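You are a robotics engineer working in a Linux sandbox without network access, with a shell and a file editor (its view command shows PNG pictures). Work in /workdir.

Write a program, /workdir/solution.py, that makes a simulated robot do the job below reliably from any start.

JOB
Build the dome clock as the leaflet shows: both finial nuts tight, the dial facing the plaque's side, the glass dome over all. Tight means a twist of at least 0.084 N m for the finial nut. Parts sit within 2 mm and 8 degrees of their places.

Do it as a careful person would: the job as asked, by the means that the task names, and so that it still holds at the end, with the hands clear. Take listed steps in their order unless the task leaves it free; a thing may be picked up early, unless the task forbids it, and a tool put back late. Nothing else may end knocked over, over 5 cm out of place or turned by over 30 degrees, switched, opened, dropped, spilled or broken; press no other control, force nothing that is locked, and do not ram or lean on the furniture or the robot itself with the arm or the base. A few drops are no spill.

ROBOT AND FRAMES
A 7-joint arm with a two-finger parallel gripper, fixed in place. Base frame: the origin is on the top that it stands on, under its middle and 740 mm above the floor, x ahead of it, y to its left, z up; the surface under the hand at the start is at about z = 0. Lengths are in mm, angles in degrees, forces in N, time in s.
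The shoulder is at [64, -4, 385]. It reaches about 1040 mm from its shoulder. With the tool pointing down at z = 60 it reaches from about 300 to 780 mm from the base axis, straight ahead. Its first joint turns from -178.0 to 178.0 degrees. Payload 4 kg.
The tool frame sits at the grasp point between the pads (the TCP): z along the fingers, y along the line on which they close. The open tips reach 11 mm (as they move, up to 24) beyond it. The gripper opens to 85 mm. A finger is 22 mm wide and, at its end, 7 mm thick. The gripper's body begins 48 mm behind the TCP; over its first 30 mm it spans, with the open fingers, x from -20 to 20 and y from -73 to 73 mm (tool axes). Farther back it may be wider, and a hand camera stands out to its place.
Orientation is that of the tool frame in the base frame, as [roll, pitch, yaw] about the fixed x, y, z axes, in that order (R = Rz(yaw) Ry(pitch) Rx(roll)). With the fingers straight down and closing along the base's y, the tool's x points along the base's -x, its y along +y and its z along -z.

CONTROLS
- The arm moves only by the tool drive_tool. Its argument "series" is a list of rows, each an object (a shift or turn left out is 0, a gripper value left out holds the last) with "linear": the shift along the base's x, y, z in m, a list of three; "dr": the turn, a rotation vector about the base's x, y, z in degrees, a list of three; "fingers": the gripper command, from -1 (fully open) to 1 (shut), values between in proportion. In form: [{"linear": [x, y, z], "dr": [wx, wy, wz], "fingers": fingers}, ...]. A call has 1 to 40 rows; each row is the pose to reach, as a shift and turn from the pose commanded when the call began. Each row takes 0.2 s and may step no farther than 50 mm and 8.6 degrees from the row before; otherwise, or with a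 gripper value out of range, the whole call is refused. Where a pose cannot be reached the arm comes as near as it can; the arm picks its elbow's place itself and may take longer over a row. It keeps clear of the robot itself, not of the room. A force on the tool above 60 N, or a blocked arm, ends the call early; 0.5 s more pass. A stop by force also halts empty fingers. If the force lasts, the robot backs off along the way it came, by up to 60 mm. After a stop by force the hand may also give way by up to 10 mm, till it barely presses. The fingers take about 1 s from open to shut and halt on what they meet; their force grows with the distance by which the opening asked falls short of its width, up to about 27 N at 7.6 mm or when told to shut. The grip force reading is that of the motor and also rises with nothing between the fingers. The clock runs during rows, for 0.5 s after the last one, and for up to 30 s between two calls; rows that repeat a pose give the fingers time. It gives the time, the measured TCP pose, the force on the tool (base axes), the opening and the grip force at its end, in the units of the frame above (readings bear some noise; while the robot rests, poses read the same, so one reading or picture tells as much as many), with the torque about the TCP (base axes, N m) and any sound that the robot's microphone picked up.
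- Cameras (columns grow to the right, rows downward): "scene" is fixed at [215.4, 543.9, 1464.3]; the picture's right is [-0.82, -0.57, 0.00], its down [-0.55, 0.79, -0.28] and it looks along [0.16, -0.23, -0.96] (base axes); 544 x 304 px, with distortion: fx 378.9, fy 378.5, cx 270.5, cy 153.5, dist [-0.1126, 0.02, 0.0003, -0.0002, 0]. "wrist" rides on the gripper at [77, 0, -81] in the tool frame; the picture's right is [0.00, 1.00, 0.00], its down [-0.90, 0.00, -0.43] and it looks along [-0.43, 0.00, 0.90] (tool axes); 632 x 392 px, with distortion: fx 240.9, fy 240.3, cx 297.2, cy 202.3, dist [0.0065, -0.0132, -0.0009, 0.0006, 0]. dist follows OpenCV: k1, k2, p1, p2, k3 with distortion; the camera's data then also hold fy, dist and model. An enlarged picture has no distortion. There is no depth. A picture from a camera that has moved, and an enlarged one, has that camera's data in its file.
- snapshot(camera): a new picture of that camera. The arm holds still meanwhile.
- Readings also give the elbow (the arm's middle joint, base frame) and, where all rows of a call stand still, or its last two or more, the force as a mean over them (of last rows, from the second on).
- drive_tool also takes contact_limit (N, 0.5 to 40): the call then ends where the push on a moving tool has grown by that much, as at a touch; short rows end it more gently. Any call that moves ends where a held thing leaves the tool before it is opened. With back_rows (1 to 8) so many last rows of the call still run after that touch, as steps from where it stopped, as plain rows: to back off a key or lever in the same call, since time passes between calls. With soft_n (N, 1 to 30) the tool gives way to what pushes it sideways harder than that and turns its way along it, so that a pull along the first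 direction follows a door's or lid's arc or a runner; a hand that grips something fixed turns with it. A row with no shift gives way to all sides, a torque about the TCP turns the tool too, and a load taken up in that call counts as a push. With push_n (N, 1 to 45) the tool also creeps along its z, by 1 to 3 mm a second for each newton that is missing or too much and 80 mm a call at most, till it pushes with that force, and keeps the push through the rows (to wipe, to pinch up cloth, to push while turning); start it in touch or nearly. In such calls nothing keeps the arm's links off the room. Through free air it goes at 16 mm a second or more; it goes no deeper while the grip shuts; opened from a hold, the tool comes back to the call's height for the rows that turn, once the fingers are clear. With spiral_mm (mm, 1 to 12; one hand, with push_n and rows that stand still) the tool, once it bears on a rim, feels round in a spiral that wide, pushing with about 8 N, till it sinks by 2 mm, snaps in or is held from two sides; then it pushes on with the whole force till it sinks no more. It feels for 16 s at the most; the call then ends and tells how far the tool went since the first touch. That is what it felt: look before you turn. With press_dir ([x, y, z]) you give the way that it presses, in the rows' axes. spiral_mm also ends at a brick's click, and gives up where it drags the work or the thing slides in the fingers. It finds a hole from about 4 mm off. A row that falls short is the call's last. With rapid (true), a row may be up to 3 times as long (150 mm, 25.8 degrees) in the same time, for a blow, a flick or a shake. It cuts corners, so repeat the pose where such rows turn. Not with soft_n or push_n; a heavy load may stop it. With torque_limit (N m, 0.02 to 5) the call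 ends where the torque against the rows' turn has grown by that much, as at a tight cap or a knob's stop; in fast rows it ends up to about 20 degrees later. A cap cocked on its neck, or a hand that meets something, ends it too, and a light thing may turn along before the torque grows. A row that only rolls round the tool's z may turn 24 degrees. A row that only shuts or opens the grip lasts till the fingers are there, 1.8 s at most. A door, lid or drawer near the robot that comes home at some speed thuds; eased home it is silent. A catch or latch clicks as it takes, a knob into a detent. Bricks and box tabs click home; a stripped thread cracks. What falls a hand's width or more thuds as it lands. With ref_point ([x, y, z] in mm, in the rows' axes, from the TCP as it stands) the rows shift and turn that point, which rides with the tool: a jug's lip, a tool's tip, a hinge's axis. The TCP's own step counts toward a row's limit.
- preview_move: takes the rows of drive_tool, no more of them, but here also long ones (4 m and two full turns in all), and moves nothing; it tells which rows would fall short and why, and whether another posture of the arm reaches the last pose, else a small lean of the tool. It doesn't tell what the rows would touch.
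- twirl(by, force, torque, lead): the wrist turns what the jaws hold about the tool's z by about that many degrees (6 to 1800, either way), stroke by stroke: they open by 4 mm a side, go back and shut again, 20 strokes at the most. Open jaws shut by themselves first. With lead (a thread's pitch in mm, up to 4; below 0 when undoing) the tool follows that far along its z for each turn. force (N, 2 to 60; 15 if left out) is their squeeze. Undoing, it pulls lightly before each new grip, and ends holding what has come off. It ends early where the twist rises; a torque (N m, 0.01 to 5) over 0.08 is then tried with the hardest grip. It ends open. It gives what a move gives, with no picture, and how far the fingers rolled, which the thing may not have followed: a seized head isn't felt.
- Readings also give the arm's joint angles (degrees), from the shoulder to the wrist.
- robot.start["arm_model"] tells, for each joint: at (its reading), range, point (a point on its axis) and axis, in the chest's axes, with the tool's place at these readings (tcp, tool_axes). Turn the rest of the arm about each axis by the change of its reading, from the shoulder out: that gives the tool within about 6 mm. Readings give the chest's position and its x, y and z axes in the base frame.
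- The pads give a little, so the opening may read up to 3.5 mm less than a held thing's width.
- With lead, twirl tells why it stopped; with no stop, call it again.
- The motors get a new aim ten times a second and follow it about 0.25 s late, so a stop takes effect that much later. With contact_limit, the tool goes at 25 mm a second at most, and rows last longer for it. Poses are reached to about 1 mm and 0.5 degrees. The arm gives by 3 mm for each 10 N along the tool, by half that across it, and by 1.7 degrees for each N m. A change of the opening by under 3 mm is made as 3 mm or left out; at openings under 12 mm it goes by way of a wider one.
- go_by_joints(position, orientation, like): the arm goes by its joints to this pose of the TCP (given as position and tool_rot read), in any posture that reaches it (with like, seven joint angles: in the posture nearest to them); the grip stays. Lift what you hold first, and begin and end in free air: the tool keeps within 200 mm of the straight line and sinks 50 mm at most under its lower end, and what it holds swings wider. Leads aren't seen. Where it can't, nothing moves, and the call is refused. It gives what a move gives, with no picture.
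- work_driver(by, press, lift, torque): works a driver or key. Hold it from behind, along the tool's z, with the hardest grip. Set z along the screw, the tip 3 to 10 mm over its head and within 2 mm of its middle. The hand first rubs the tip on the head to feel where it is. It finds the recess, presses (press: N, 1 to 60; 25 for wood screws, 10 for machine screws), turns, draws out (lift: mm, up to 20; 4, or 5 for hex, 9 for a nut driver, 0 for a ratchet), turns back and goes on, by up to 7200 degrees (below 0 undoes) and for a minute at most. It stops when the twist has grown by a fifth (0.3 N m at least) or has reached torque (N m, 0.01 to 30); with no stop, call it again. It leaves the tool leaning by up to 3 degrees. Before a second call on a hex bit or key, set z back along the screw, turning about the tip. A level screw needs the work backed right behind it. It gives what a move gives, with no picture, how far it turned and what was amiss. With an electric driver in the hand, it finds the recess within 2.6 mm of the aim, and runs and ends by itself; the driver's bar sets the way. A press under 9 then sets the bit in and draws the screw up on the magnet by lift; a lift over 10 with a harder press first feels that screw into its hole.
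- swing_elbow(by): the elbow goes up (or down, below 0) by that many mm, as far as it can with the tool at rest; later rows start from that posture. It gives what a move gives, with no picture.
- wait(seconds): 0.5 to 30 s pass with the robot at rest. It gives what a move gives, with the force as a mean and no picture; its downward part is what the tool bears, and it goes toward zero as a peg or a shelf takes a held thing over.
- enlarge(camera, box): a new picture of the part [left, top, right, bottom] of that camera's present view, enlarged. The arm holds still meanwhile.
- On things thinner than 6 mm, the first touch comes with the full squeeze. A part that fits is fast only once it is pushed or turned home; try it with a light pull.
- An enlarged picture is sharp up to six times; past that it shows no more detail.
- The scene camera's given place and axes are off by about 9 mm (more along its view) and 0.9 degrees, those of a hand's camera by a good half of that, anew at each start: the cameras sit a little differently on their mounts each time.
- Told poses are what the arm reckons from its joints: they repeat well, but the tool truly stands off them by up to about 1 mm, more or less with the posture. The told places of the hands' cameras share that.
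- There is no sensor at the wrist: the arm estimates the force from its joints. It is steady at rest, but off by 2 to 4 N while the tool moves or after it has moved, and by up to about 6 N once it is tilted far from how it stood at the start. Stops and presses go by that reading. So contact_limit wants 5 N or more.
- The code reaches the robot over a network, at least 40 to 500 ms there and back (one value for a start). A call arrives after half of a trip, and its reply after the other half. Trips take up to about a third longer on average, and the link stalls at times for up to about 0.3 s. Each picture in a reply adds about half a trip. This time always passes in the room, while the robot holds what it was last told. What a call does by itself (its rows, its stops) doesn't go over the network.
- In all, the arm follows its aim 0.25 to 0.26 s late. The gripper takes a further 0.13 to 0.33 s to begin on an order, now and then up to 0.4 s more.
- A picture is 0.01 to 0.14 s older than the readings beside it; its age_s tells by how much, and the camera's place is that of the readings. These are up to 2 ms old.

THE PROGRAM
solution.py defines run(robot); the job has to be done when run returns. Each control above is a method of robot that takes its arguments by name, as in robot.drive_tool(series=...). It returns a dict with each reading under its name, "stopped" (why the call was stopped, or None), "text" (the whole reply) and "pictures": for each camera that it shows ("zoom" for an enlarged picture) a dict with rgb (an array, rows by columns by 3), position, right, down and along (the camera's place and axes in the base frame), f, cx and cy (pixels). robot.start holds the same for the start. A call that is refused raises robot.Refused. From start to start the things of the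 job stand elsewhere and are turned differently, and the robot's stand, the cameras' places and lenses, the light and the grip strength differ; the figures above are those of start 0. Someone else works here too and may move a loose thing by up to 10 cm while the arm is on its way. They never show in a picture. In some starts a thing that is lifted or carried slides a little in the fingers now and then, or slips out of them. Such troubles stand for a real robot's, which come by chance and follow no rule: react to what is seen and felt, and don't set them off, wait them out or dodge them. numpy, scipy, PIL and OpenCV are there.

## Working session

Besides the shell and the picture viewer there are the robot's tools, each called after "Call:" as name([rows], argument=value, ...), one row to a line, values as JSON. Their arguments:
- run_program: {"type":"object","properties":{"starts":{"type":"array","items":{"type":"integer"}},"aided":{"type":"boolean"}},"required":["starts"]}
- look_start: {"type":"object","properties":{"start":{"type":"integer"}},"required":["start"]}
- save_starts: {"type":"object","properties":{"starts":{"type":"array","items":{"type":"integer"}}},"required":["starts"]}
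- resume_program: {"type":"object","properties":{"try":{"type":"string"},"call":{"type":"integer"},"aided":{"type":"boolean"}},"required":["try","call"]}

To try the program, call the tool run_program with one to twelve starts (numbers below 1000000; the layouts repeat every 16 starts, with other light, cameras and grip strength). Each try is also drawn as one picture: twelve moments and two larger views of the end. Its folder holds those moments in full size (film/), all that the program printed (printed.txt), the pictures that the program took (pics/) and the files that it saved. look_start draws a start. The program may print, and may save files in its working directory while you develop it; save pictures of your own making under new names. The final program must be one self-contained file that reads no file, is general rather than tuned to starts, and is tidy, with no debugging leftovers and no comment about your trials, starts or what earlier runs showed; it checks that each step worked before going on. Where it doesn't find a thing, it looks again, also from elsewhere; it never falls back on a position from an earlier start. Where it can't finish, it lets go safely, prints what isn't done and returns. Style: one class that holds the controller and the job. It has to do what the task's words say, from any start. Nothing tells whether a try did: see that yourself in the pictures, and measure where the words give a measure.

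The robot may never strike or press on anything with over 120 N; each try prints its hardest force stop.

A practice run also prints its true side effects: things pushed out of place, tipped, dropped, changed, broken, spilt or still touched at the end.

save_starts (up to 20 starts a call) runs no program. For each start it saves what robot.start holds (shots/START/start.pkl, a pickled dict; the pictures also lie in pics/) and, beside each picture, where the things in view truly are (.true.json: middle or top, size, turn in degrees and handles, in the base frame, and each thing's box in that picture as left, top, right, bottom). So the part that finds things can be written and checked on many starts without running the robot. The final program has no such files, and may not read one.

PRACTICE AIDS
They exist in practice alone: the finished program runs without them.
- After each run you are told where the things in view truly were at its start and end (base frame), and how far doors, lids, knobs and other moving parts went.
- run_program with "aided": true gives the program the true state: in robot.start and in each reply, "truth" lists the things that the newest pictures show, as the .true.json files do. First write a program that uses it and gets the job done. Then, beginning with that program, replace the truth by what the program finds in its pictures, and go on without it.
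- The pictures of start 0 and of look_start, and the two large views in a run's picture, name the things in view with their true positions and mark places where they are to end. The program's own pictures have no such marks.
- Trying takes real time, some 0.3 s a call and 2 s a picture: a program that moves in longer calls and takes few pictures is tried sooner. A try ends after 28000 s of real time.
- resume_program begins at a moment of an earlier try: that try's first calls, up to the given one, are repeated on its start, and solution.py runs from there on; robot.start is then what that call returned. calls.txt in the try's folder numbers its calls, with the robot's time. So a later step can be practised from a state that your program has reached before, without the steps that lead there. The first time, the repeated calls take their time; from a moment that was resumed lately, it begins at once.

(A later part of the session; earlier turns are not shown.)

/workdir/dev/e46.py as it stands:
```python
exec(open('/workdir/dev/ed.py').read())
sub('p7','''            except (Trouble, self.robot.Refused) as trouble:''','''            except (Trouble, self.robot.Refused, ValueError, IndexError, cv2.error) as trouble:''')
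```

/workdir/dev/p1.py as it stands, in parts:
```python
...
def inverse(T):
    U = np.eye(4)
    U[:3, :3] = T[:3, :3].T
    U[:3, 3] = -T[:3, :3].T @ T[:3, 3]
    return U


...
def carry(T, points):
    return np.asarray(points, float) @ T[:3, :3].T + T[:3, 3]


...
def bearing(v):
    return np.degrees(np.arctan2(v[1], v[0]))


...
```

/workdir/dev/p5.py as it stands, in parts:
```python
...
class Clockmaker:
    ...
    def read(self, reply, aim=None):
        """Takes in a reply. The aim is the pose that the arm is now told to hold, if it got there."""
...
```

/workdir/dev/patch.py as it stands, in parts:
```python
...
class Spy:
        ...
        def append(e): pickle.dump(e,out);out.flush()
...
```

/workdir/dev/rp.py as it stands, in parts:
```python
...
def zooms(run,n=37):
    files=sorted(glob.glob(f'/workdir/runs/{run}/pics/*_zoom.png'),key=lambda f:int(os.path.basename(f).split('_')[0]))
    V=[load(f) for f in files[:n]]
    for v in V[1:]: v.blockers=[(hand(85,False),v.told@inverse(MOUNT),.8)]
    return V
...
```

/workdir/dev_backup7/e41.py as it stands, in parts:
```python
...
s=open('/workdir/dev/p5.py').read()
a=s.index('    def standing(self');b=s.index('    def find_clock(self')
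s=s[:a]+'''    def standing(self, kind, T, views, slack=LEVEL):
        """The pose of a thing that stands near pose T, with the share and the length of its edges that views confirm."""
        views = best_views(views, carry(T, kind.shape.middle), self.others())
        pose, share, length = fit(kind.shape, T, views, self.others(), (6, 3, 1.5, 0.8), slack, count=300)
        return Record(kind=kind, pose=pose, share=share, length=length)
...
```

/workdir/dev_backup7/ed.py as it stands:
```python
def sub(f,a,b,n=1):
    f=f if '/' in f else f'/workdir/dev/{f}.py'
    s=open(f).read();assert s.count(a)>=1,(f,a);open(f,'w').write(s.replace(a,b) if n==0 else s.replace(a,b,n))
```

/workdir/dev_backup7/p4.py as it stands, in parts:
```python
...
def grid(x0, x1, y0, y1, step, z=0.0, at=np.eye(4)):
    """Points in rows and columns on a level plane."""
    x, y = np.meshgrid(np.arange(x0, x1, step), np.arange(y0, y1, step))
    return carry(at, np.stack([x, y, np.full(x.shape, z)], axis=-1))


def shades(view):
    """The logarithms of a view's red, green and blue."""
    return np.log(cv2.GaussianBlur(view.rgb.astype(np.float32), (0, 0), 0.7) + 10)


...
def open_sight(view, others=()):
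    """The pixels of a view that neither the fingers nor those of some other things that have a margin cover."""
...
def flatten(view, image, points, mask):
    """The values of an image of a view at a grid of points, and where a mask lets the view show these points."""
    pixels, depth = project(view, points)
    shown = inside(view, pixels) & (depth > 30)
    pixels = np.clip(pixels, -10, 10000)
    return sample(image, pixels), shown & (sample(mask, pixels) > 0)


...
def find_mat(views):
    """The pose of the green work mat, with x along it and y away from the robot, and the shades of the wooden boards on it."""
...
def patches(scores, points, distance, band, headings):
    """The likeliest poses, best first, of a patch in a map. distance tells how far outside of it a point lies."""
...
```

```bash
cd /workdir && sed -n 1,70p dev/p4.py && sed -n 131,268p dev/p4.py
```

```text
# -------------------------------------------------------------------------------- finding things

CHANCE = 0.12


def camera_pose(shot):
    T = shift(shot["position"])
    T[:3, :3] = Rotation.from_matrix(np.column_stack([shot["right"], shot["down"], shot["along"]])).as_matrix()
    return T


def grid(x0, x1, y0, y1, step, z=0.0, at=np.eye(4)):
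    """Points in rows and columns on a level plane."""
    x, y = np.meshgrid(np.arange(x0, x1, step), np.arange(y0, y1, step))
    return carry(at, np.stack([x, y, np.full(x.shape, z)], axis=-1))


def shades(view):
    """The logarithms of a view's red, green and blue."""
    return np.log(cv2.GaussianBlur(view.rgb.astype(np.float32), (0, 0), 0.7) + 10)


@lru_cache(6)
def evidence(view, colour, wood):
    """1 where a view has a colour and -1 where it has not, judged against the shades of the boards' wood."""
    r, g, b = (shade - level for shade, level in zip(cv2.split(shades(view)), wood))
    glare = np.clip(g + wood[1] - 5.42, 0, 1) * 6
    cues = {"brass": g - b + 0.4 * (g - r) + glare - 0.15, "paper": np.minimum(b - 0.1, b - r - 0.2), "wood": 0.25 + r - g}
    if colour == "ivory":  # paler than wood and warmer than the mat, but so is the sheen on the table
        window = min(int(22 * view.f / view.pose[2, 3]), 127) * 2 + 1
        around = cv2.medianBlur(np.clip(100 * (b - r + 1), 0, 255).astype(np.uint8), window) / np.float32(100) - 1
        cues[colour] = 2 * np.min([0.19 - np.abs(b - r - 0.29), np.abs(b - r - around) - 0.08, b + 0.6], axis=0)
    return np.clip(cues[colour] / 0.1, -1, 1)


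def open_sight(view, others=()):
    """The pixels of a view that neither the fingers nor those of some other things that have a margin cover."""
    mask = np.ones(view.rgb.shape[:2], np.uint8)
    for shape, T, margin in view.blockers + list(others):
        middle, depth = project(view, carry(T, shape.middle))
        for hull in shape.hulls:
            if hull.opaque and margin > 0 and (depth < 2 * shape.radius or inside(view, middle, -2 * shape.radius * view.f / depth)):
                pixels, depths = project(view, carry(T, hull.corners))
                if depths.max() > 5:
                    polygon = cv2.convexHull(np.clip(pixels, -20000, 20000).round().astype(np.int32))
                    cv2.fillConvexPoly(mask, polygon, 0)
                    cv2.polylines(mask, [polygon], True, 0, int(2 * margin * view.f / max(depths.mean(), 60)) + 2)
    return mask


def flatten(view, image, points, mask):
    """The values of an image of a view at a grid of points, and where a mask lets the view show these points."""
    pixels, depth = project(view, points)
    shown = inside(view, pixels) & (depth > 30)
    pixels = np.clip(pixels, -10, 10000)
    return sample(image, pixels), shown & (sample(mask, pixels) > 0)


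def consensus(views, colour, wood, points, others=()):
    """How well the views agree that each point of a grid has a colour, from -1 to 1."""
    total, weights = np.zeros((2, *points.shape[:2]), np.float32)
    for view in views:
        value, shown = flatten(view, evidence(view, colour, wood), points, open_sight(view, others))
        total += value * shown
        weights += shown
    return (total - 0.5) / (weights + 0.5)


            height, weight = np.take(heights, misses.argmin(axis=0)), 1 / (1 + (misses.min(axis=0) / width) ** 2)
            miss, *others = ((gaps(error + e, height) * weight[:, None]).ravel() for e in 0.01 * np.eye(7, 6, -1))
            error = error - np.linalg.lstsq(np.transpose(others - miss) / 0.01, miss)[0]
        return np.sum(weight ** 2), error

    rough = settle(np.zeros(6), np.geomspace(12, 0.8, 12), [0.0])[1]
    up = np.r_[poses[0, 2, :3], 0, 0, 0]
    error = max((settle(rough + up * rise, np.geomspace(1.5, 0.5, 8), [0.0, BOARD_TOP]) for rise in (0, 4.5, 9)),
                key=lambda result: result[0])[1]
    correction = shift(error[:3]) @ turn(error[3:])
    return correction, on_level(poses @ correction, sights)[np.linalg.norm(gaps(error, 0.0), axis=1) < 0.6]


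def best_views(views, place, others=(), most=7):
    """The sharpest views that show a place, each from another side."""
    chosen = []
    for view in sorted(views, key=lambda view: project(view, place)[1] / view.f):
        eye = view.pose[:3, 3]
        if (inside(view, project(view, place)[0], 8) and all(angle(eye - place, v.pose[:3, 3] - place) > 6 for v in chosen)
                and not any(hidden(place[None], eye, shape, T)[0] for shape, T, _ in view.blockers + list(others))):
            chosen.append(view)
    return chosen[:most]


def patches(scores, points, distance, band, headings):
    """The likeliest poses, best first, of a patch in a map. distance tells how far outside of it a point lies."""
    step = np.linalg.norm(points[0, 1] - points[0, 0])
    along = bearing(points[0, 1] - points[0, 0])
    reach = 230 // step * step
    matches = []
    for yaw in headings:
        around = grid(-reach, reach + 1, -reach, reach + 1, step, at=turn(Z, -yaw))
        outside = distance(around[..., 0], around[..., 1])
        stencil = np.select([outside < -band, outside < 0, outside < band], [0.1, 1, -1]).astype(np.float32)
        matches.append(cv2.filter2D(scores, -1, stencil, borderType=cv2.BORDER_CONSTANT))
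    match, poses = np.max(matches, axis=0), []
    for _ in range(3):
        best = np.unravel_index(match.argmax(), match.shape)
        poses.append(shift(points[best] * [1, 1, 0]) @ turn(Z, along + headings[np.argmax([m[best] for m in matches])]))
        match[np.linalg.norm(points - points[best], axis=-1) < 30] = -np.inf
    return poses


def attitudes(kind, tilt, spin):
    """A kind of thing at a tilt in all headings, with its middle over the origin and its lowest point level with it."""
    for yaw in np.arange(0, 360 if tilt % 180 else max(kind.period, 1), 24 if kind.shape.radius < 20 else 12):
        T = turn(Z, yaw) @ turn(Y, tilt) @ turn(Z, spin)
        yield shift(-carry(T, kind.shape.middle) * [1, 1, 0] - Z * carry(T, kind.shape.corners)[:, 2].min()) @ T


def guess(kind, spot, match):
    """The best guesses, as scores, kinds and poses, at how a kind of thing rests near a spot on its support.

    match shifts a pose to where it fits best, and returns the score and the pose there.
    """
    guesses = []
    for rest in kind.rests:
        scores, poses = zip(*(match(shift(spot) @ T) for T in attitudes(kind, *rest)))
        peaks = np.nonzero((scores >= np.roll(scores, 1)) & (scores >= np.roll(scores, -1)))[0]
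        guesses += [(scores[i], kind, poses[i]) for i in sorted(peaks, key=lambda i: -scores[i])[:2]]
    return guesses


def by_colour(kind, spot, views, others, wood):
    """Guesses at a kind of thing near a spot, scored by the area of its colour that they explain."""
    size, step, height = 96, kind.shape.radius / 22, spot[2] + 7
    points = grid(*np.array([-size, size - 1] * 2) * step / 2, step, 7, shift(spot))
    maps = scipy.fft.rfft2([np.multiply(*flatten(view, evidence(view, kind.colour, wood), points, open_sight(view, others)))
                            for view in views])
    moves = np.stack(np.meshgrid(*[np.fft.fftfreq(size, 1 / size) * step] * 2), axis=-1)
    too_far = np.linalg.norm(moves, axis=-1) > 6 + 0.55 * kind.shape.radius

    def match(T):
        stencils = np.zeros((len(views), size, size), np.float32)
        hulls = [(carry(T, hull.corners), kind.paint.get(i, 1)) for i, hull in enumerate(kind.shape.hulls)]
        for stencil, view in zip(stencils, views):
            eye = view.pose[:3, 3]
            for corners, paint in sorted(hulls, key=lambda hull: -np.linalg.norm(hull[0].mean(axis=0) - eye)):
                flat = eye + (corners - eye) * ((height - eye[2]) / (corners[:, 2:] - eye[2]))
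                polygon = cv2.convexHull(((flat - points[0, 0])[:, :2] * 8 / step).astype(np.int32))
                cv2.fillConvexPoly(stencil, polygon, paint, shift=3)
        areas = scipy.fft.irfft2(np.sum(maps * scipy.fft.rfft2(stencils).conj(), axis=0)) * step ** 2 / len(views)
        best = np.unravel_index(np.where(too_far, -np.inf, areas).argmax(), areas.shape)
        return areas[best], shift(*moves[best], 0) @ T

    return [found for found in guess(kind, spot, match) if found[0] > 30]


def edge_field(view, mask):
    """How strongly and which way edges run near each pixel of a view, as a vector at twice the angle of their normal."""
    scale = view.f / view.pose[2, 3]
    image = channels(view, 0.25 * scale)
    slope = (np.gradient(image, axis=1) + 1j * np.gradient(image, axis=0)) * scale / (image[..., :1] + 25)
    field = mask * np.sum(slope ** 2, axis=-1) / (np.sum(np.abs(slope) ** 2, axis=-1) + 0.15 ** 2)
    return cv2.GaussianBlur(np.dstack([field.real, field.imag]).astype(np.float32), (0, 0), 0.7 * scale)


def by_edges(kind, spot, views, others):
    """Guesses at a kind of thing near a spot, scored by the length of the edges that they explain."""
    fields = [edge_field(view, open_sight(view, others)) for view in views]
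    moves = grid(-33, 34, -33, 34, 1.5).reshape(-1, 1, 3)

    def match(T):
        lengths = np.zeros(len(moves))
        for view, field in zip(views, fields):
            points, along, spacing = outline(kind.shape, T, view, (), 50)
            if len(points):
                normals = edge_geometry(view, T, points, along)[2] @ [1, 1j]
                edges = sample(field, project(view, carry(T, points) + moves)[0]) @ [1, 1j]
                lengths += spacing * np.real(edges @ normals.conj() ** 2)
        return lengths.max(), shift(moves[lengths.argmax()]) @ T

    return guess(kind, spot, match)


def recognise(guesses, hints, views, others):
    """The kind, the pose and the share of edges seen of the thing that fits best, out of some guesses and hints."""
    guesses = sorted(guesses, key=lambda guess: -guess[0])[:60]
    dice = np.random.default_rng(0)

    def judge(kind, T):
        slack = (6, 6, 0.2, 0.1, 0.1, 20) if abs(T[2, 2]) > 0.9998 else (6, 6, 3, 20, 20, 20)
        T, share, length = fit(kind.shape, T, views, others, np.geomspace(1 + kind.shape.radius / 12, 0.3, 5), slack, count=120)
        return Record(merit=length * (1 - CHANCE / max(share, 0.01)), kind=kind, pose=T, share=share)

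    def varied(result, change):
        middle = shift(result.kind.shape.hulls[0].middle)
        return max(result, judge(result.kind, result.pose @ middle @ change @ inverse(middle)), key=lambda r: r.merit)

    results = [judge(kind, T) for score, kind, T in guesses if score > 0.7 * guesses[0][0]] + [judge(*hint) for hint in hints]
    for _ in range(6 if results else 0):
        results = sorted(results, key=lambda r: -r.merit)[:6]
        for axis in (X, Y, Z):
            results[0] = varied(results[0], turn(axis, 180))
        if results[0].share > 0.55:
            break
        results = [varied(r, shift(dice.normal(0, r.kind.shape.radius / 20, 3)) @ turn(dice.normal(0, 7, 3))) for r in results]
    return max(results, key=lambda r: r.merit, default=None)
```

```bash
cd /workdir && cat dev/p7.py && cat dev/rp.py && cat dev/t76.py && ls runs | tail -40 && cat dev/sv.py
```

```text
    # ------------------------------------------------------------------------------- building

    def sight_base(self):
        """Measures where the base stands, and tells whether it was seen there."""
        base = self.the(BASE)
        return self.refit(base, [self.close_up(carry(base.pose, 40 * Z), 75)], 2.5, (2, 2, 0.7, 0.15, 0.15, 2))

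    def insist(self, seen):
        """Gives up a try, and looks for the clock anew, unless it was seen where it was expected."""
        if not seen:
            self.find_clock()
            raise Trouble("the clock is not where it was")

    def over_seat(self, seat, height):
        """The tool's pose that puts the held part at a height over its seat."""
        kind = self.held.kind
        return shift(Z * height) @ kind.nearest(self.goal(kind, seat), self.tool @ self.grip.hold) @ inverse(self.grip.hold)

    def engage(self, seat, above, below):
        """Lines the held part up by sight just above some height over its seat, and lowers it gently to another."""
        host = self.the(self.held.kind.host)
        slack = (0.5, 0.5, 0.4, 0.1, 0.1, 10 if host.kind is CARRIER else 0.5)
        for force, nudge in [(6, 0 * X), (10, 0 * X)] + [(10, s * 0.8 * axis) for axis in (X, Y) for s in SIDES]:
            for height in (above + 4, above + 1.8):
                view = self.sight_held()
                seen = self.sight_base()
                self.insist(self.refit(host, [view], 1.0, slack, SEEN if seen else SURE) or seen)
                self.check(self.glide(self.over_seat(seat, height), 2))
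            goal = shift(self.tool[:3, :3] @ nudge * [1, 1, 0]) @ self.over_seat(seat, below)
            if not self.glide(goal, 0.7, contact_limit=force) and self.tool[2, 3] < goal[2, 3] + 1.3:
                return
            self.check(self.glide(self.over_seat(seat, above + 7), 3))
        raise Trouble(f"the {self.held.kind.name} does not go on")

    def insert(self, seat):
        """Puts the held part on its seat. A nut stays in the fingers, on the end of its rod."""
        kind = self.held.kind
        way = self.placing(kind, self.grip, seat, self.obstacles())
        if way.cost == np.inf:
            raise Trouble(f"the {kind.name} cannot be put in place as it is held")
        above = shift(Z * (kind.entry + 9 - way.drop)) @ way.tool
        sunk = -lowest(BASE.shape, OVER) - lowest(kind.shape, above @ self.grip.hold)
        if sunk > 0 and self.reach(shift(Z * (sunk + 15)) @ above):
            self.insist(self.sight_base())
        self.travel(above)
        engaged = max(kind.entry - 4, way.drop)
        self.engage(seat, kind.entry, engaged)
        if kind is DOME:
            self.check(self.lower(self.over_seat(seat, DOME_ENTRY + 9), 4))
            self.engage(seat, DOME_ENTRY, DOME_ENTRY - 4)
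        if kind is not NUT:
            drop = min(way.drop, 2) if kind is CREST else way.drop
            if engaged > drop + 0.9:
                self.lower(self.over_seat(seat, drop), 3 if kind.entry > 20 else 1)
            self.let_go(way.gap)

    def sits(self, thing, seat, play=0.0):
        """Whether a part is known to be on a seat, or within some play straight above it."""
        goal = thing.kind.nearest(self.goal(thing.kind, seat), thing.pose)
        off = carry(thing.pose, thing.kind.shape.middle) - carry(goal, thing.kind.shape.middle)
        return np.linalg.norm(off - Z * np.clip(off[2], 0, play)) < 1.8 and np.linalg.norm(twist(goal, thing.pose)) < 6

    def inspect(self, thing, seat, views, enough):
        """Looks for a part at its seat, in some views and then from several sides. Tells whether it was seen."""
        kind = thing.kind
        goal = kind.nearest(self.goal(kind, seat), thing.pose)
        thing.pose = goal
        if views and self.refit(thing, views, 1.5, (0.5, 0.5, 3, 2, 2, 5), SURE) and self.sits(thing, seat):
            return True
        middle, size = carry(goal, kind.shape.middle), kind.shape.radius + 10
        thing.pose = shift(Z * min(kind.entry, 14)) @ goal
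        views = views + self.look(middle, size, 3, 55, 140 + size, but=[thing], seen=views)
        for least, height in product((SURE + 0.1, enough), (0, 4, 8)):
            thing.pose = shift(Z * height) @ goal
            if self.refit(thing, views, 3, (3, 3, 8, 10, 10, 10), least):
                return True
        return False

    def confirm(self, thing, seat):
        """Makes sure that a part is on its seat, and notes where it is."""
        kind = thing.kind
        self.sight_base()
        goal = kind.nearest(self.goal(kind, seat), thing.pose)
        if not self.inspect(thing, seat, [self.close_up(carry(goal, kind.shape.middle), kind.shape.radius + 10)], SEEN):
            self.lose(thing)
        elif self.sits(thing, seat):
            thing.seat = inverse(self.goal(kind, np.eye(4))) @ kind.nearest(self.goal(kind, seat), thing.pose)
            return
        raise Trouble(f"the {kind.name} is not on its seat")

    def stranded(self, kind, seat):
        """The part that a mishap has left on a seat, or on the end of the rod above it, if there is one."""
        goal = self.goal(kind, seat)
        near = [np.linalg.norm((place - goal[:3, 3])[:2]) < 40 for place in self.lost]
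        if kind in self.missing() and (any(near) or not self.lost):
            self.things.append(Thing(kind, goal))
            try:
                self.withdraw()
                self.open_to(85)
                seen = self.inspect(self.things[-1], seat, [], SURE)
            finally:
                thing = self.things.pop()
            self.things += [thing] * seen
        return next((thing for thing in self.things if thing.kind is kind and thing.seat is None
                     and self.sits(thing, seat, kind.entry if kind is NUT else 0)), None)

    def tighten(self, nut, seat):
        """Screws a nut down, stroke by stroke, until it has twice withstood the tightening torque."""
        if not self.held:
            self.grasp(nut, self.choose_grip(nut, lambda grip: 0 if coaxial(grip) else np.inf, lambda *_: 0))
        goal, hold = self.goal(NUT, seat), pointing(bearing(self.tool[:3, 0])) @ shift(-self.grip.hold[:3, 3] * [0, 1, 1])
        self.held = self.grip = None
        withstood = 0
        for torque in TORQUES:
            reply = self.robot.twirl(by=STROKE, force=20, torque=torque, lead=PITCH)
            stopped = self.read(reply) or ""
            if self.gap <= EMPTY or "nothing" in stopped:
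                self.lose(nut)
                raise Trouble("the finial nut is not on its rod")
            withstood += "torque asked" in stopped
            nut.pose = shift(Z * max(nut.pose[2, 3] - goal[2, 3] - PITCH * reply["fingers rolled"] / 360, 0)) @ goal
            self.check(self.glide(shift(nut.pose[:3, 3]) @ hold))
            if withstood == 2:
                return self.let_go(self.gap)
        raise Trouble("the finial nut does not get tight")

    def square_carrier(self):
        """Turns the carrier back to its place, since it turns freely as the balls go on."""
        base, carrier = self.the(BASE), self.the(CARRIER)
        for _ in range(4):
            views = self.look(carry(base.pose, 35 * Z), 70, 2, 20, 230, but=self.clock())
            self.insist(self.refit(base, views, 2.5, (2, 2, 0.7, 0.15, 0.15, 2))
                        and self.refit(carrier, views, 2.5, (0.5, 0.5, 0.5, 0.5, 0.5, 15)))
            if abs(wrap(bearing((inverse(base.pose) @ carrier.pose)[:3, 0]), 90)) < 1.5:
                return
            way = self.choose_grip(carrier, lambda grip: abs(grip.pitch), lambda *_: 0)
            self.grasp(carrier, way)
            axis, before = shift(carrier.pose[:3, 3]), carrier.pose
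            error = wrap(bearing((inverse(base.pose) @ carrier.pose)[:3, 0]), 90)
            self.glide(axis @ turn(Z, -error) @ inverse(axis) @ self.aim)
            after, carrier.pose = carrier.pose, before
            self.note(carrier, after)
            self.let_go(way.gap)

    def assemble(self, kind, seat):
        """Takes a step of the leaflet and checks it. After a mishap the part may be on its seat, or its rod, already."""
        thing = self.stranded(kind, seat)
        if self.lost:
            self.search()
        if not thing:
            if kind in (PLINTH, PLATFORM) and not any(thing.kind is kind for thing in self.clock()):
                self.square_carrier()
            thing = self.fetch(kind, seat)
            self.insert(seat)
        if kind is NUT:
            self.tighten(thing, seat)
        self.confirm(thing, seat)

    def recover(self, bumped=False):
        """Gets the hand clear and empty after a mishap. A bump may mean that the dome is no longer where it was."""
        self.floor = 0.0
        self.withdraw()
        if self.held:
            self.set_down()
        if bumped and DOME not in self.missing() and self.the(DOME).seat is None:
            self.find_dome_again()

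    def retire(self):
        """Leaves the hand empty and well clear of everything."""
        self.recover()
        self.glide(shift(Z * 60) @ self.aim)

    def attempt(self, step, *arguments):
        """Tries a step several times, and tells whether it has worked."""
        mishap = None
        for _ in range(12):
            try:
                if mishap:
                    self.recover(isinstance(mishap, Bump))
                step(*arguments)
                return True
            except (Trouble, self.robot.Refused, ValueError, IndexError, cv2.error) as trouble:
                print(f"A mishap: {trouble}.")
                mishap = trouble
        return False

    def build(self):
        """Takes the steps of the leaflet in turn, and tells which of them are left undone."""
        steps = list(STEPS)
        if self.attempt(self.take_stock):
            while steps and self.attempt(self.assemble, *steps[0]):
                steps.pop(0)
        self.attempt(self.retire)
        print("Not fitted: " + ", ".join(kind.name for kind, _ in steps) + "." if steps else "The clock is built.")
exec(open('/workdir/dev/sv.py').read())
def zooms(run,n=37):
    files=sorted(glob.glob(f'/workdir/runs/{run}/pics/*_zoom.png'),key=lambda f:int(os.path.basename(f).split('_')[0]))
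    V=[load(f) for f in files[:n]]
    for v in V[1:]: v.blockers=[(hand(85,False),v.told@inverse(MOUNT),.8)]
    return V
def replay(run,steps=9):
    V=zooms(run);c=Clockmaker(Record(start=pickle.load(open('/workdir/shots/0/start.pkl','rb'))))
    c.first=find_mat(V[:2])[0]
    c.mat,c.wood=find_mat(V[:5]);views=V[2:]
    if steps<1: return c,V
    c.correction,spots=calibrate(views);c.spots=spots
    c.table=np.percentile((spots-c.mat[:2,3])@c.mat[:2,:2],[.3,99.7],axis=0)
    for v in views: v.pose=v.told@c.correction
    c.find_leaflet(views)
    if steps<2: return c,V
    c.find_base(views,c.whole_table());c.find_boards(views);c.find_dome(views)
    return c,V
exec(open('/workdir/dev/rp.py').read())
c,V=replay('033_start178')
print('first',c.first[:3,3],bearing(c.first[:3,0]));print('mat',c.mat[:3,3],bearing(c.mat[:3,0]),c.wood,'table',c.table,'wall',c.wall)
for t in c.things: print(t.kind.name,t.pose[:3,3],round(bearing(t.pose[:3,0])))
points = grid(-300, 1100, -700, 1000, 5.0);views=V[:5]
layers = [flatten(view, cv2.GaussianBlur(shades(view), (0, 0), 1.2), points, open_sight(view)) for view in views]
g=[np.where(shown, np.minimum(s[..., 1] - s[..., 0], 2 * (s[..., 1] - s[..., 2]) + 0.25), -1) for s, shown in layers]
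green=np.max(g,0);thr=np.sort(green, axis=None)[-1000] - 0.12;print(thr)
ims=[np.where(sh[...,None],np.exp(s)-10,0).clip(0,255).astype('u1')[...,::-1].copy() for s,sh in layers]
for im,x in zip(ims,g): im[x>thr]=(0,0,255)
m=cv2.morphologyEx((green>thr).astype('u1'), cv2.MORPH_OPEN, np.ones((4, 4), np.uint8))
sheet([cv2.resize(i,None,fx=1.5,fy=1.5) for i in ims+[np.dstack([m*255]*3)]],3)
028_start130
028_start132
028_start135
028_start137
028_start141
028_start142
029_start118
030_start145
030_start146
030_start148
030_start149
030_start153
030_start155
030_start156
030_start158
031_start160
031_start161
031_start162
031_start163
031_start164
031_start165
031_start166
031_start167
031_start168
031_start169
031_start170
031_start173
032_start161
033_start171
033_start172
033_start174
033_start175
033_start176
033_start177
033_start178
033_start179
033_start180
033_start181
033_start182
033_start183
exec(open('/workdir/dev/dv.py').read())
for f in ('p4','p4b'): exec(open(f'/workdir/dev/{f}.py').read())
exec(open('/workdir/dev/p5.py').read()+open('/workdir/dev/p6.py').read())
import pickle,time
def unpk(v,E=np.eye(4),name=''):
    return Record(rgb=cv2.imdecode(v['png'],1),told=v['told'],pose=v['told']@E if v['tool'] is not None else v['told'],f=v['f'],centre=v['centre'],cache={},weight=1.,name=name,
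      blockers=[(hand(85,False),v['tool'],.8)] if v['tool'] is not None else [])
def SV(s,cal=True):
    f=sorted(glob.glob(f'/workdir/runs/01[234]_start{s}/survey.pkl'))[-1]
    d=pickle.load(open(f,'rb'));E=np.eye(4);d=Record(**d)
    if cal: E,d.table=pickle.load(open(f'/workdir/dev/cal{s}.pkl','rb'))
    d.E=E;d.wide=[unpk(v,E,f'w{i}') for i,v in enumerate(d.wide)];d.views=[unpk(v,E,f'{s}:{i}') for i,v in enumerate(d.views)]
    return d
DEBUG=0
NAMES={'base':'dome clock base','platform':'clock platform','movement':'dome clock movement','crest':'dial crest'}
def offline(s):
    class R: pass
    r=R();r.start=pickle.load(open(f'/workdir/shots/{s%16}/start.pkl','rb'))
    c=Clockmaker(r);d=SV(s);c.mat,c.wood=find_mat(d.wide);c.correction=d.E;c.table=np.percentile((d.table - c.mat[:2, 3]) @ c.mat[:2, :2], [0.3, 99.7], axis=0)
    return c,d
def compare(c,truth,quiet=True):
    out=[]
    for t in c.things:
        tr=[x for x in truth if x['name']==NAMES.get(t.kind.name,t.kind.name)]
        if not tr: continue
        w=carry(t.pose,t.kind.shape.corners);m=carry(t.pose,t.kind.shape.middle)
        x=min(tr,key=lambda x:np.linalg.norm(m-x['centre']));e=m-x['centre'];tilt=angle(t.pose[:3,2],Z)
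        dy=wrap(bearing(t.pose[:3,0])-x['yaw'],t.kind.period) if t.kind.period and tilt<40 else 0
        bad=np.linalg.norm(e)>2.6 or (t.kind is not BALL and abs(tilt-x['tilt'])>6) or abs(dy)>4
        if bad or not quiet: out.append(f"{t.kind.name} {m[:2].round()} e{e.round(1)} tilt {tilt:.0f}/{x['tilt']} dy {dy:.0f}")
    return out
ALL=[BASE,CUP,CARRIER,BALL,PLINTH,COLUMN,PLATFORM,NUT,MOVEMENT,CREST,DOME,LEFT_BOARD,RIGHT_BOARD,LEAFLET,STAND];KN={k.name:k for k in ALL}
KN['x']=COLUMN
def stock(s):
    f=sorted(glob.glob(f'/workdir/runs/*_start{s}/stock.pkl'))[-1];d=Record(**pickle.load(open(f,'rb')))
    for e in d.log+getattr(d,'balls',[]): e['views']=[unpk(v,d.E) for v in e['views']]
    return d
exec(open('/workdir/dev/p5.py').read()+open('/workdir/dev/p6.py').read()+open('/workdir/dev/p7.py').read())
def restore(path,joints=None):
    """A Clockmaker from a state pickle (or a state dict in fits.pkl)."""
    s=pickle.load(open(path,'rb')) if isinstance(path,str) else path
    c=Clockmaker(Record(start=pickle.load(open('/workdir/shots/0/start.pkl','rb'))))
    for a in('correction','mat','wood','table','mount','wall','aim','tool','gap'): setattr(c,a,s[a])
    c.things=[];c.wood=tuple(c.wood)
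    for n,T,seat,st in s['things']: t=Thing(KN[n],T);t.seat=seat;t.staged=st;c.things.append(t)
    if s['held'] is not None: c.held=c.things[s['held']];c.grip=Record(**s['grip'])
    q=s.get('joints')
    if q is None: q=posture(c.aim,c.joints)[0]
    if q is not None: c.joints=q
    return c
def fits(run):
    f=open(glob.glob(f'/workdir/runs/{run}*/fits.pkl')[0],'rb');L=[];P={}
    while True:
        try: e=pickle.load(f)
        except Exception: break
        if isinstance(e,list): return e
        for v in e['views']: v['png']=P.setdefault(v['name'],v['png'])
        L.append(e)
    return L
def mkviews(e):
    return [Record(rgb=cv2.imdecode(v['png'],1),told=v['told'],pose=v['pose'],f=v['f'],centre=v['centre'],cache={},name=str(v['name']),blockers=[(hand(round(v['gap']),False),v['tool'],.8)]) for v in e['views']]
def picviews(run,a,b,c):
    out=[]
    for n in range(a,b+1):
        for f in glob.glob(f'/workdir/runs/{run}*/pics/{n:03d}_zoom.png'):
            v=load(f,c.correction);v.blockers=[(hand(85,False),v.told@inverse(c.mount),.8)];out.append(v)
    return out
```

```bash
cd /workdir && cat > dev/t77.py <<'EOF'
exec(open('/workdir/dev/rp.py').read())
runs=[os.path.basename(r) for r in sorted(glob.glob('/workdir/runs/0[23]*_start*')) if len(glob.glob(r+'/pics/*_zoom.png'))>5]
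print(len(runs))
out={}
for r in runs:
    V=zooms(r,5)
    if V[0].told[2,3]<1000: continue
    points = grid(-300, 1100, -700, 1000, 5.0)
    res=[]
    for views in (V[:2],V):
        layers = [flatten(view, cv2.GaussianBlur(shades(view), (0, 0), 1.2), points, open_sight(view)) for view in views]
        green = np.max([np.where(shown, np.minimum(s[..., 1] - s[..., 0], 2 * (s[..., 1] - s[..., 2]) + 0.25), -1) for s, shown in layers], axis=0)
        mask = (green > np.sort(green, axis=None)[-1000] - 0.12).astype(np.uint8)
        mask = cv2.morphologyEx(mask, cv2.MORPH_OPEN, np.ones((4, 4), np.uint8))
        centre, size, direction = cv2.minAreaRect(points[mask > 0][:, :2].astype(np.float32))
        m=find_mat(views)[0]
        res.append((np.round(centre),np.round(sorted(size)),round(bearing(m[:3,0]))))
    print(r,*res[0],'|',*res[1])
EOF
python3 dev/t77.py
```

```text
61
023_start49 [428. 215.] [286. 817.] -135 | [426. 216.] [290. 810.] -135
024_start69 [475. 127.] [286. 795.] -135 | [470. 120.] [283. 813.] -135
026_start101 [482. 115.] [293. 817.] -135 | [480. 112.] [293. 824.] -135
026_start105 [464. 179.] [285. 804.] -136 | [459. 176.] [288. 814.] -136
026_start107 [451. 168.] [283. 838.] -135 | [450. 167.] [286. 838.] -135
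026_start110 [540. 119.] [285. 797.] -134 | [532. 109.] [287. 820.] -134
027_start112 [443. 160.] [287. 811.] -134 | [432. 150.] [293. 838.] -135
028_start130 [300. 337.] [300. 815.] -90 | [300. 345.] [300. 820.] -90
030_start145 [420. 205.] [290. 804.] -136 | [421. 208.] [290. 805.] -136
030_start148 [485.  89.] [282. 827.] -136 | [492.  82.] [304. 827.] -135
030_start149 [456.  96.] [283. 810.] -135 | [459. 104.] [290. 817.] -135
030_start156 [305. 392.] [280. 815.] -90 | [302. 392.] [285. 815.] -90
031_start160 [434. 144.] [290. 817.] -135 | [433. 145.] [293. 817.] -135
031_start166 [533. 107.] [285. 820.] -135 | [532. 107.] [290. 820.] -136
031_start167 [441. 141.] [297. 824.] -135 | [432. 140.] [308. 838.] -135
033_start176 [405. 136.] [289. 858.] -134 | [415. 134.] [306. 868.] -134
033_start178 [315. 192.] [ 394. 1166.] -81 | [320. 192.] [ 399. 1159.] -82
033_start179 [494. 144.] [290. 831.] -135 | [494. 144.] [290. 831.] -135
033_start183 [432. 147.] [290. 806.] -135 | [424. 141.] [293. 827.] -135
```

```bash
cd /workdir && sed -i 's/if V\[0\].told\[2,3\]<1000: continue/if V[0].told[2,3]<500: continue/; s/print(r,\*res/print(r,V[0].told[:3,3].round(),*res/' dev/t77.py && python3 dev/t77.py
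```

```text
61
023_start49 [ 372.  591. 1038.] [428. 215.] [286. 817.] -135 | [426. 216.] [290. 810.] -135
024_start65 [570. 836. 880.] [424. 196.] [293. 827.] -135 | [424. 206.] [308. 841.] -135
024_start69 [  24.  201. 1060.] [475. 127.] [286. 795.] -135 | [470. 120.] [283. 813.] -135
024_start73 [639. 834. 816.] [471. 189.] [293. 820.] -135 | [464. 181.] [293. 841.] -135
026_start100 [582. 656. 925.] [495.  60.] [304. 820.] -135 | [492.  66.] [308. 822.] -136
026_start101 [  62.  294. 1062.] [482. 115.] [293. 817.] -135 | [480. 112.] [293. 824.] -135
026_start105 [ 263.  333. 1078.] [464. 179.] [285. 804.] -136 | [459. 176.] [288. 814.] -136
026_start107 [ 379.  679. 1385.] [451. 168.] [283. 838.] -135 | [450. 167.] [286. 838.] -135
026_start108 [-120.  858.  822.] [322. 407.] [275. 815.] -90 | [310. 400.] [300. 830.] -90
026_start110 [ 202.  208. 1100.] [540. 119.] [285. 797.] -134 | [532. 109.] [287. 820.] -134
026_start97 [-131.  266.  915.] [466. 253.] [301. 704.] -134 | [423. 210.] [299. 825.] -135
026_start98 [ 42. 845. 882.] [304. 353.] [284. 806.] -90 | [302. 350.] [285. 810.] -90
027_start112 [ 286.  460. 1129.] [443. 160.] [287. 811.] -134 | [432. 150.] [293. 838.] -135
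027_start115 [570. 814. 860.] [508. 149.] [286. 820.] -136 | [500. 146.] [293. 837.] -136
027_start118 [747. 684. 877.] [526. 109.] [286. 813.] -135 | [535. 110.] [297. 827.] -135
027_start119 [572. 850. 843.] [460. 162.] [301. 739.] -135 | [434. 136.] [301. 813.] -135
027_start120 [356. 577. 875.] [439.  14.] [283. 810.] -135 | [426.   4.] [286. 841.] -135
027_start122 [1087. -308.  718.] [521. 301.] [301. 817.] 1 | [514. 301.] [301. 831.] 1
027_start125 [1163. -305.  782.] [510. 204.] [284. 822.] 0 | [510. 204.] [288. 822.] 0
027_start127 [638. 578. 910.] [463.  42.] [294. 800.] -135 | [456.  36.] [297. 824.] -135
028_start130 [  46.  286. 1063.] [300. 337.] [300. 815.] -90 | [300. 345.] [300. 820.] -90
028_start132 [721. 677. 859.] [498.  65.] [293. 817.] -135 | [499.  66.] [293. 820.] -135
028_start135 [702. 733. 875.] [417. 120.] [293. 838.] -135 | [416. 124.] [293. 841.] -135
028_start137 [600. 872. 795.] [472. 185.] [286. 801.] -136 | [464. 176.] [286. 820.] -135
028_start141 [1059. -447.  727.] [532. 225.] [300. 805.] 0 | [517. 217.] [315. 835.] 0
028_start142 [703. 721. 876.] [516. 104.] [301. 820.] -135 | [523. 102.] [306. 827.] -136
030_start145 [ 348.  590. 1047.] [420. 205.] [290. 804.] -136 | [421. 208.] [290. 805.] -136
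030_start146 [ 56. 810. 915.] [314. 219.] [ 353. 1094.] -85 | [312. 218.] [ 357. 1093.] -85
030_start148 [ 264.  209. 1100.] [485.  89.] [282. 827.] -136 | [492.  82.] [304. 827.] -135
030_start149 [ 164.  374. 1027.] [456.  96.] [283. 810.] -135 | [459. 104.] [290. 817.] -135
030_start153 [632. 838. 815.] [453. 162.] [287. 828.] -135 | [455. 170.] [297. 834.] -135
030_start155 [545. 835. 856.] [458. 177.] [283. 799.] -135 | [457. 177.] [283. 799.] -135
030_start156 [-240.  891. 1192.] [305. 392.] [280. 815.] -90 | [302. 392.] [285. 815.] -90
030_start158 [783. 725. 825.] [532. 117.] [283. 785.] -135 | [529. 106.] [293. 806.] -135
031_start160 [ 454.  972. 1266.] [434. 144.] [290. 817.] -135 | [433. 145.] [293. 817.] -135
031_start161 [587. 790. 909.] [424. 206.] [286. 827.] -135 | [423. 210.] [296. 831.] -135
031_start162 [ 62. 967. 780.] [295. 358.] [280. 845.] -90 | [303. 357.] [295. 845.] -90
031_start163 [623. 736. 934.] [496. 149.] [286. 806.] -135 | [496. 142.] [293. 817.] -135
031_start164 [698. 668. 877.] [507.  88.] [285. 800.] -135 | [496.  79.] [286. 827.] -135
031_start165 [539. 740. 866.] [463. 102.] [292. 819.] -134 | [461. 103.] [298. 824.] -134
031_start166 [ 309.  416. 1071.] [533. 107.] [285. 820.] -135 | [532. 107.] [290. 820.] -136
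031_start167 [ 274.  389. 1118.] [441. 141.] [297. 824.] -135 | [432. 140.] [308. 838.] -135
031_start168 [  55. -492.  705.] [415.  -3.] [284. 811.] -135 | [426.   4.] [310. 837.] -134
031_start169 [660. 815. 823.] [445. 166.] [289. 872.] -134 | [447. 165.] [296. 874.] -135
031_start170 [1142. -299.  656.] [508. 300.] [280. 805.] 0 | [510. 302.] [285. 810.] 0
031_start173 [1136. -176.  843.] [502. 200.] [290. 845.] 0 | [505. 205.] [300. 850.] 0
033_start171 [520. 817. 887.] [449. 164.] [283. 852.] -135 | [450. 167.] [286. 852.] -135
033_start172 [ 14. 957. 796.] [308. 402.] [285. 815.] -90 | [306. 400.] [288. 821.] -90
033_start174 [644. 757. 869.] [532. 105.] [301. 824.] -135 | [535. 109.] [302. 831.] -135
033_start175 [642. 716. 780.] [458.  35.] [286. 811.] -134 | [459.  36.] [286. 813.] -134
033_start176 [ 346.  525. 1111.] [405. 136.] [289. 858.] -134 | [415. 134.] [306. 868.] -134
033_start177 [646. 790. 885.] [410. 190.] [283. 834.] -135 | [413. 201.] [291. 855.] -135
033_start178 [  80.  610. 1025.] [315. 192.] [ 394. 1166.] -81 | [320. 192.] [ 399. 1159.] -82
033_start179 [ 374.  572. 1038.] [494. 144.] [290. 831.] -135 | [494. 144.] [290. 831.] -135
033_start180 [509. 651. 942.] [496.  74.] [286. 806.] -135 | [495.  72.] [286. 810.] -135
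033_start181 [597. 615. 943.] [462.  92.] [290. 841.] -135 | [459. 104.] [304. 838.] -135
033_start182 [697. 623. 939.] [528. 105.] [286. 817.] -135 | [528. 103.] [293. 821.] -135
033_start183 [  19.  480. 1426.] [432. 147.] [290. 806.] -135 | [424. 141.] [293. 827.] -135
```

```bash
cd /workdir && cp -r dev dev_backup8 && cat dev/ed.py && cat > dev/e47.py <<'EOF'
exec(open('/workdir/dev/ed.py').read())
sub('p4','''    mask = cv2.morphologyEx(mask, cv2.MORPH_OPEN, np.ones((4, 4), np.uint8))
    if not mask.any():
''','''    mask = cv2.morphologyEx(mask, cv2.MORPH_OPEN, np.ones((4, 4), np.uint8))
    rough = patches(np.float32(mask), points, lambda x, y: np.maximum(abs(x) - 410, abs(y) - 145), 40, range(0, 180, 3), 450)[0]
    mask &= np.all(np.abs(carry(inverse(rough), points)) < [440, 170, 1], axis=-1)  # the glass of the dome looks green, too
    if not mask.any():
''')
sub('p4','''def patches(scores, points, distance, band, headings):''','''def patches(scores, points, distance, band, headings, reach=230):''')
sub('p4','''    reach = 230 // step * step
''','''    reach = reach // step * step
''')
EOF
python3 dev/e47.py && cat > dev/t78.py <<'EOF'
exec(open('/workdir/dev/rp.py').read())
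runs=[os.path.basename(r) for r in sorted(glob.glob('/workdir/runs/0[123]*_start*')) if len(glob.glob(r+'/pics/*_zoom.png'))>5]
rows=[]
for r in runs:
    V=zooms(r,5)
    if V[0].told[2,3]<600: continue
    t=time.time();a=find_mat(V[:2])[0];t=time.time()-t;b,w=find_mat(V)
    rows.append((int(r.split('start')[1])%16,r,a[:2,3].round(),round(bearing(a[:3,0])),b[:2,3].round(),round(bearing(b[:3,0]),1),np.round(w,2),round(t,2)))
for x in sorted(rows,key=lambda x:x[:2]): print(*x)
EOF
python3 dev/t78.py
```

```text
def sub(f,a,b,n=1):
    f=f if '/' in f else f'/workdir/dev/{f}.py'
    s=open(f).read();assert s.count(a)>=1,(f,a);open(f,'w').write(s.replace(a,b) if n==0 else s.replace(a,b,n))
0 012_start16 [442. 149.] -135 [426. 139.] -135.0 [5.31 5.08 4.7 ] 0.36
0 017_start0 [461. 163.] -135 [446. 151.] -134.7 [5.11 4.8  4.36] 0.37
0 027_start112 [443. 160.] -134 [432. 150.] -135.0 [5.23 4.95 4.53] 0.31
0 031_start160 [434. 144.] -135 [433. 145.] -135.0 [5.36 5.13 4.76] 0.34
0 033_start176 [404. 134.] -134 [422. 141.] -134.3 [5.17 4.91 4.52] 0.35
1 013_start17 [426. 207.] -135 [425. 207.] -135.0 [5.02 4.66 4.23] 0.37
1 015_start33 [419. 207.] -135 [421. 209.] -134.6 [5.02 4.76 4.36] 0.33
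1 023_start49 [428. 215.] -135 [426. 216.] -135.0 [5.03 4.77 4.38] 0.35
1 024_start65 [424. 196.] -135 [424. 206.] -135.0 [5.19 4.93 4.54] 0.36
1 026_start97 [466. 253.] -134 [423. 210.] -134.6 [5.07 4.8  4.36] 0.31
1 030_start145 [420. 205.] -136 [421. 208.] -135.7 [5.26 5.01 4.65] 0.31
1 031_start161 [424. 206.] -135 [423. 210.] -135.3 [5.1  4.78 4.31] 0.32
1 033_start177 [410. 190.] -135 [413. 201.] -134.6 [5.34 5.07 4.61] 0.33
2 014_start18 [308. 355.] -90 [302. 355.] -90.0 [5.1  4.87 4.48] 0.35
2 026_start98 [304. 353.] -90 [302. 350.] -90.0 [5.14 4.91 4.53] 0.32
2 028_start130 [300. 337.] -90 [300. 345.] -90.0 [5.03 4.77 4.35] 0.3
2 030_start146 [305. 340.] -90 [301. 343.] -90.4 [4.86 4.57 4.08] 0.32
2 031_start162 [295. 358.] -90 [303. 357.] -90.0 [5.19 4.93 4.54] 0.32
2 033_start178 [296. 349.] -90 [300. 350.] -90.0 [5.2  4.93 4.52] 0.33
3 013_start19 [494. 139.] -135 [491. 139.] -135.0 [5.17 4.93 4.61] 0.36
3 027_start115 [508. 149.] -136 [500. 146.] -135.7 [5.15 4.95 4.56] 0.32
3 031_start163 [496. 149.] -135 [496. 142.] -135.3 [4.9  4.63 4.21] 0.32
3 033_start179 [494. 144.] -135 [494. 144.] -135.0 [5.24 5.01 4.61] 0.33
4 013_start20 [500.  82.] -134 [496.  73.] -134.4 [5.19 4.94 4.54] 0.37
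4 015_start36 [491.  60.] -135 [493.  65.] -135.0 [5.04 4.71 4.25] 0.35
4 026_start100 [495.  60.] -135 [492.  66.] -135.7 [5.2  4.97 4.6 ] 0.35
4 028_start132 [498.  65.] -135 [499.  66.] -135.0 [5.02 4.75 4.3 ] 0.3
4 030_start148 [485.  89.] -136 [492.  82.] -135.0 [5.13 4.91 4.52] 0.33
4 031_start164 [507.  88.] -135 [496.  79.] -135.0 [5.07 4.78 4.37] 0.33
4 033_start180 [496.  74.] -135 [495.  72.] -135.0 [5.06 4.84 4.46] 0.33
5 013_start21 [472. 105.] -135 [465. 100.] -135.0 [5.15 4.89 4.49] 0.39
5 016_start37 [467. 107.] -134 [467. 107.] -134.4 [5.2  5.01 4.62] 0.35
5 024_start69 [475. 127.] -135 [470. 120.] -135.0 [5.05 4.77 4.34] 0.38
5 026_start101 [482. 115.] -135 [480. 112.] -135.0 [5.11 4.77 4.26] 0.35
5 030_start149 [456.  96.] -135 [459. 104.] -135.0 [5.2  4.96 4.55] 0.32
5 031_start165 [463. 102.] -134 [461. 103.] -134.1 [5.   4.71 4.29] 0.34
5 033_start181 [462.  92.] -135 [459. 104.] -135.0 [5.24 4.98 4.58] 0.34
6 013_start22 [507.  97.] -135 [515. 100.] -135.0 [5.17 4.93 4.53] 0.34
6 016_start38 [539.  89.] -135 [539.  91.] -135.0 [5.36 5.09 4.71] 0.31
6 027_start118 [526. 109.] -135 [535. 110.] -135.0 [5.15 4.92 4.53] 0.31
6 031_start166 [533. 107.] -135 [532. 107.] -135.5 [4.99 4.7  4.31] 0.35
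6 033_start182 [528. 105.] -135 [528. 103.] -134.7 [5.22 4.91 4.45] 0.35
7 013_start23 [421. 146.] -135 [419. 144.] -135.0 [5.1  4.9  4.56] 0.35
7 027_start119 [460. 162.] -135 [434. 136.] -135.0 [5.28 4.98 4.52] 0.31
7 028_start135 [417. 120.] -135 [416. 124.] -135.0 [4.97 4.71 4.31] 0.34
7 031_start167 [441. 141.] -135 [432. 140.] -135.0 [5.3  5.01 4.63] 0.35
7 033_start183 [432. 147.] -135 [424. 141.] -135.0 [5.28 5.02 4.6 ] 0.34
8 014_start24 [411. -11.] -135 [419.  -6.] -135.0 [4.97 4.73 4.37] 0.38
8 027_start120 [439.  14.] -135 [426.   4.] -135.0 [4.99 4.71 4.27] 0.3
8 031_start168 [415.  -3.] -135 [426.   4.] -134.3 [5.07 4.79 4.42] 0.35
9 014_start25 [486. 194.] -135 [471. 181.] -135.0 [5.12 4.84 4.45] 0.36
9 016_start41 [485. 203.] -135 [467. 185.] -135.0 [4.99 4.76 4.34] 0.33
9 024_start73 [471. 189.] -135 [464. 181.] -135.0 [5.23 4.94 4.47] 0.36
9 026_start105 [464. 179.] -136 [459. 176.] -135.6 [5.04 4.77 4.37] 0.35
9 028_start137 [472. 185.] -136 [464. 176.] -135.0 [5.25 4.98 4.55] 0.33
9 030_start153 [453. 162.] -135 [455. 170.] -135.0 [5.25 5.01 4.63] 0.32
9 031_start169 [446. 167.] -134 [456. 174.] -134.7 [4.98 4.69 4.27] 0.35
10 014_start26 [522. 310.] 0 [503. 305.] 1.0 [5.43 5.17 4.79] 0.34
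10 027_start122 [521. 301.] 1 [514. 301.] 0.9 [5.21 4.95 4.54] 0.3
10 031_start170 [508. 300.] 0 [510. 302.] -0.0 [5.05 4.83 4.44] 0.35
11 016_start43 [455. 172.] -135 [457. 172.] -135.0 [5.01 4.77 4.4 ] 0.33
11 026_start107 [451. 168.] -135 [450. 167.] -135.0 [5.37 5.06 4.57] 0.35
11 030_start155 [458. 177.] -135 [457. 177.] -135.0 [5.14 4.91 4.52] 0.33
11 033_start171 [449. 164.] -135 [450. 167.] -135.0 [5.2  4.98 4.65] 0.34
12 012_start28 [305. 412.] -90 [305. 405.] -90.0 [5.08 4.85 4.46] 0.37
12 026_start108 [322. 407.] -90 [310. 400.] -90.0 [5.17 4.91 4.51] 0.32
12 030_start156 [305. 392.] -90 [302. 392.] -90.0 [5.06 4.85 4.52] 0.34
12 033_start172 [308. 402.] -90 [306. 400.] -90.4 [4.91 4.66 4.25] 0.36
13 014_start29 [522. 210.] 1 [513. 210.] 0.5 [5.16 4.91 4.49] 0.34
13 027_start125 [510. 204.] 0 [510. 204.] 0.5 [5.1  4.83 4.42] 0.32
13 028_start141 [532. 225.] 0 [517. 217.] 0.0 [5.27 5.03 4.67] 0.32
13 031_start173 [502. 200.] 0 [505. 205.] -0.0 [5.01 4.84 4.51] 0.33
14 014_start30 [564. 135.] -135 [530. 106.] -134.4 [5.11 5.06 4.76] 0.35
14 016_start46 [521. 109.] -135 [529. 109.] -135.0 [4.93 4.66 4.22] 0.34
14 026_start110 [540. 119.] -134 [532. 109.] -134.5 [5.2  4.95 4.5 ] 0.31
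14 028_start142 [516. 104.] -135 [523. 102.] -135.6 [5.13 4.86 4.44] 0.31
14 030_start158 [532. 117.] -135 [529. 106.] -135.0 [5.3  5.07 4.69] 0.33
14 033_start174 [532. 105.] -135 [535. 109.] -134.7 [5.28 5.01 4.54] 0.34
15 014_start31 [470.  50.] -135 [459.  39.] -135.0 [5.07 4.77 4.3 ] 0.36
15 016_start47 [470.  50.] -135 [466.  42.] -135.3 [4.9  4.66 4.24] 0.35
15 027_start127 [463.  42.] -135 [456.  36.] -135.0 [5.12 4.86 4.45] 0.31
15 033_start175 [458.  35.] -134 [459.  36.] -134.3 [5.27 4.98 4.6 ] 0.36
```

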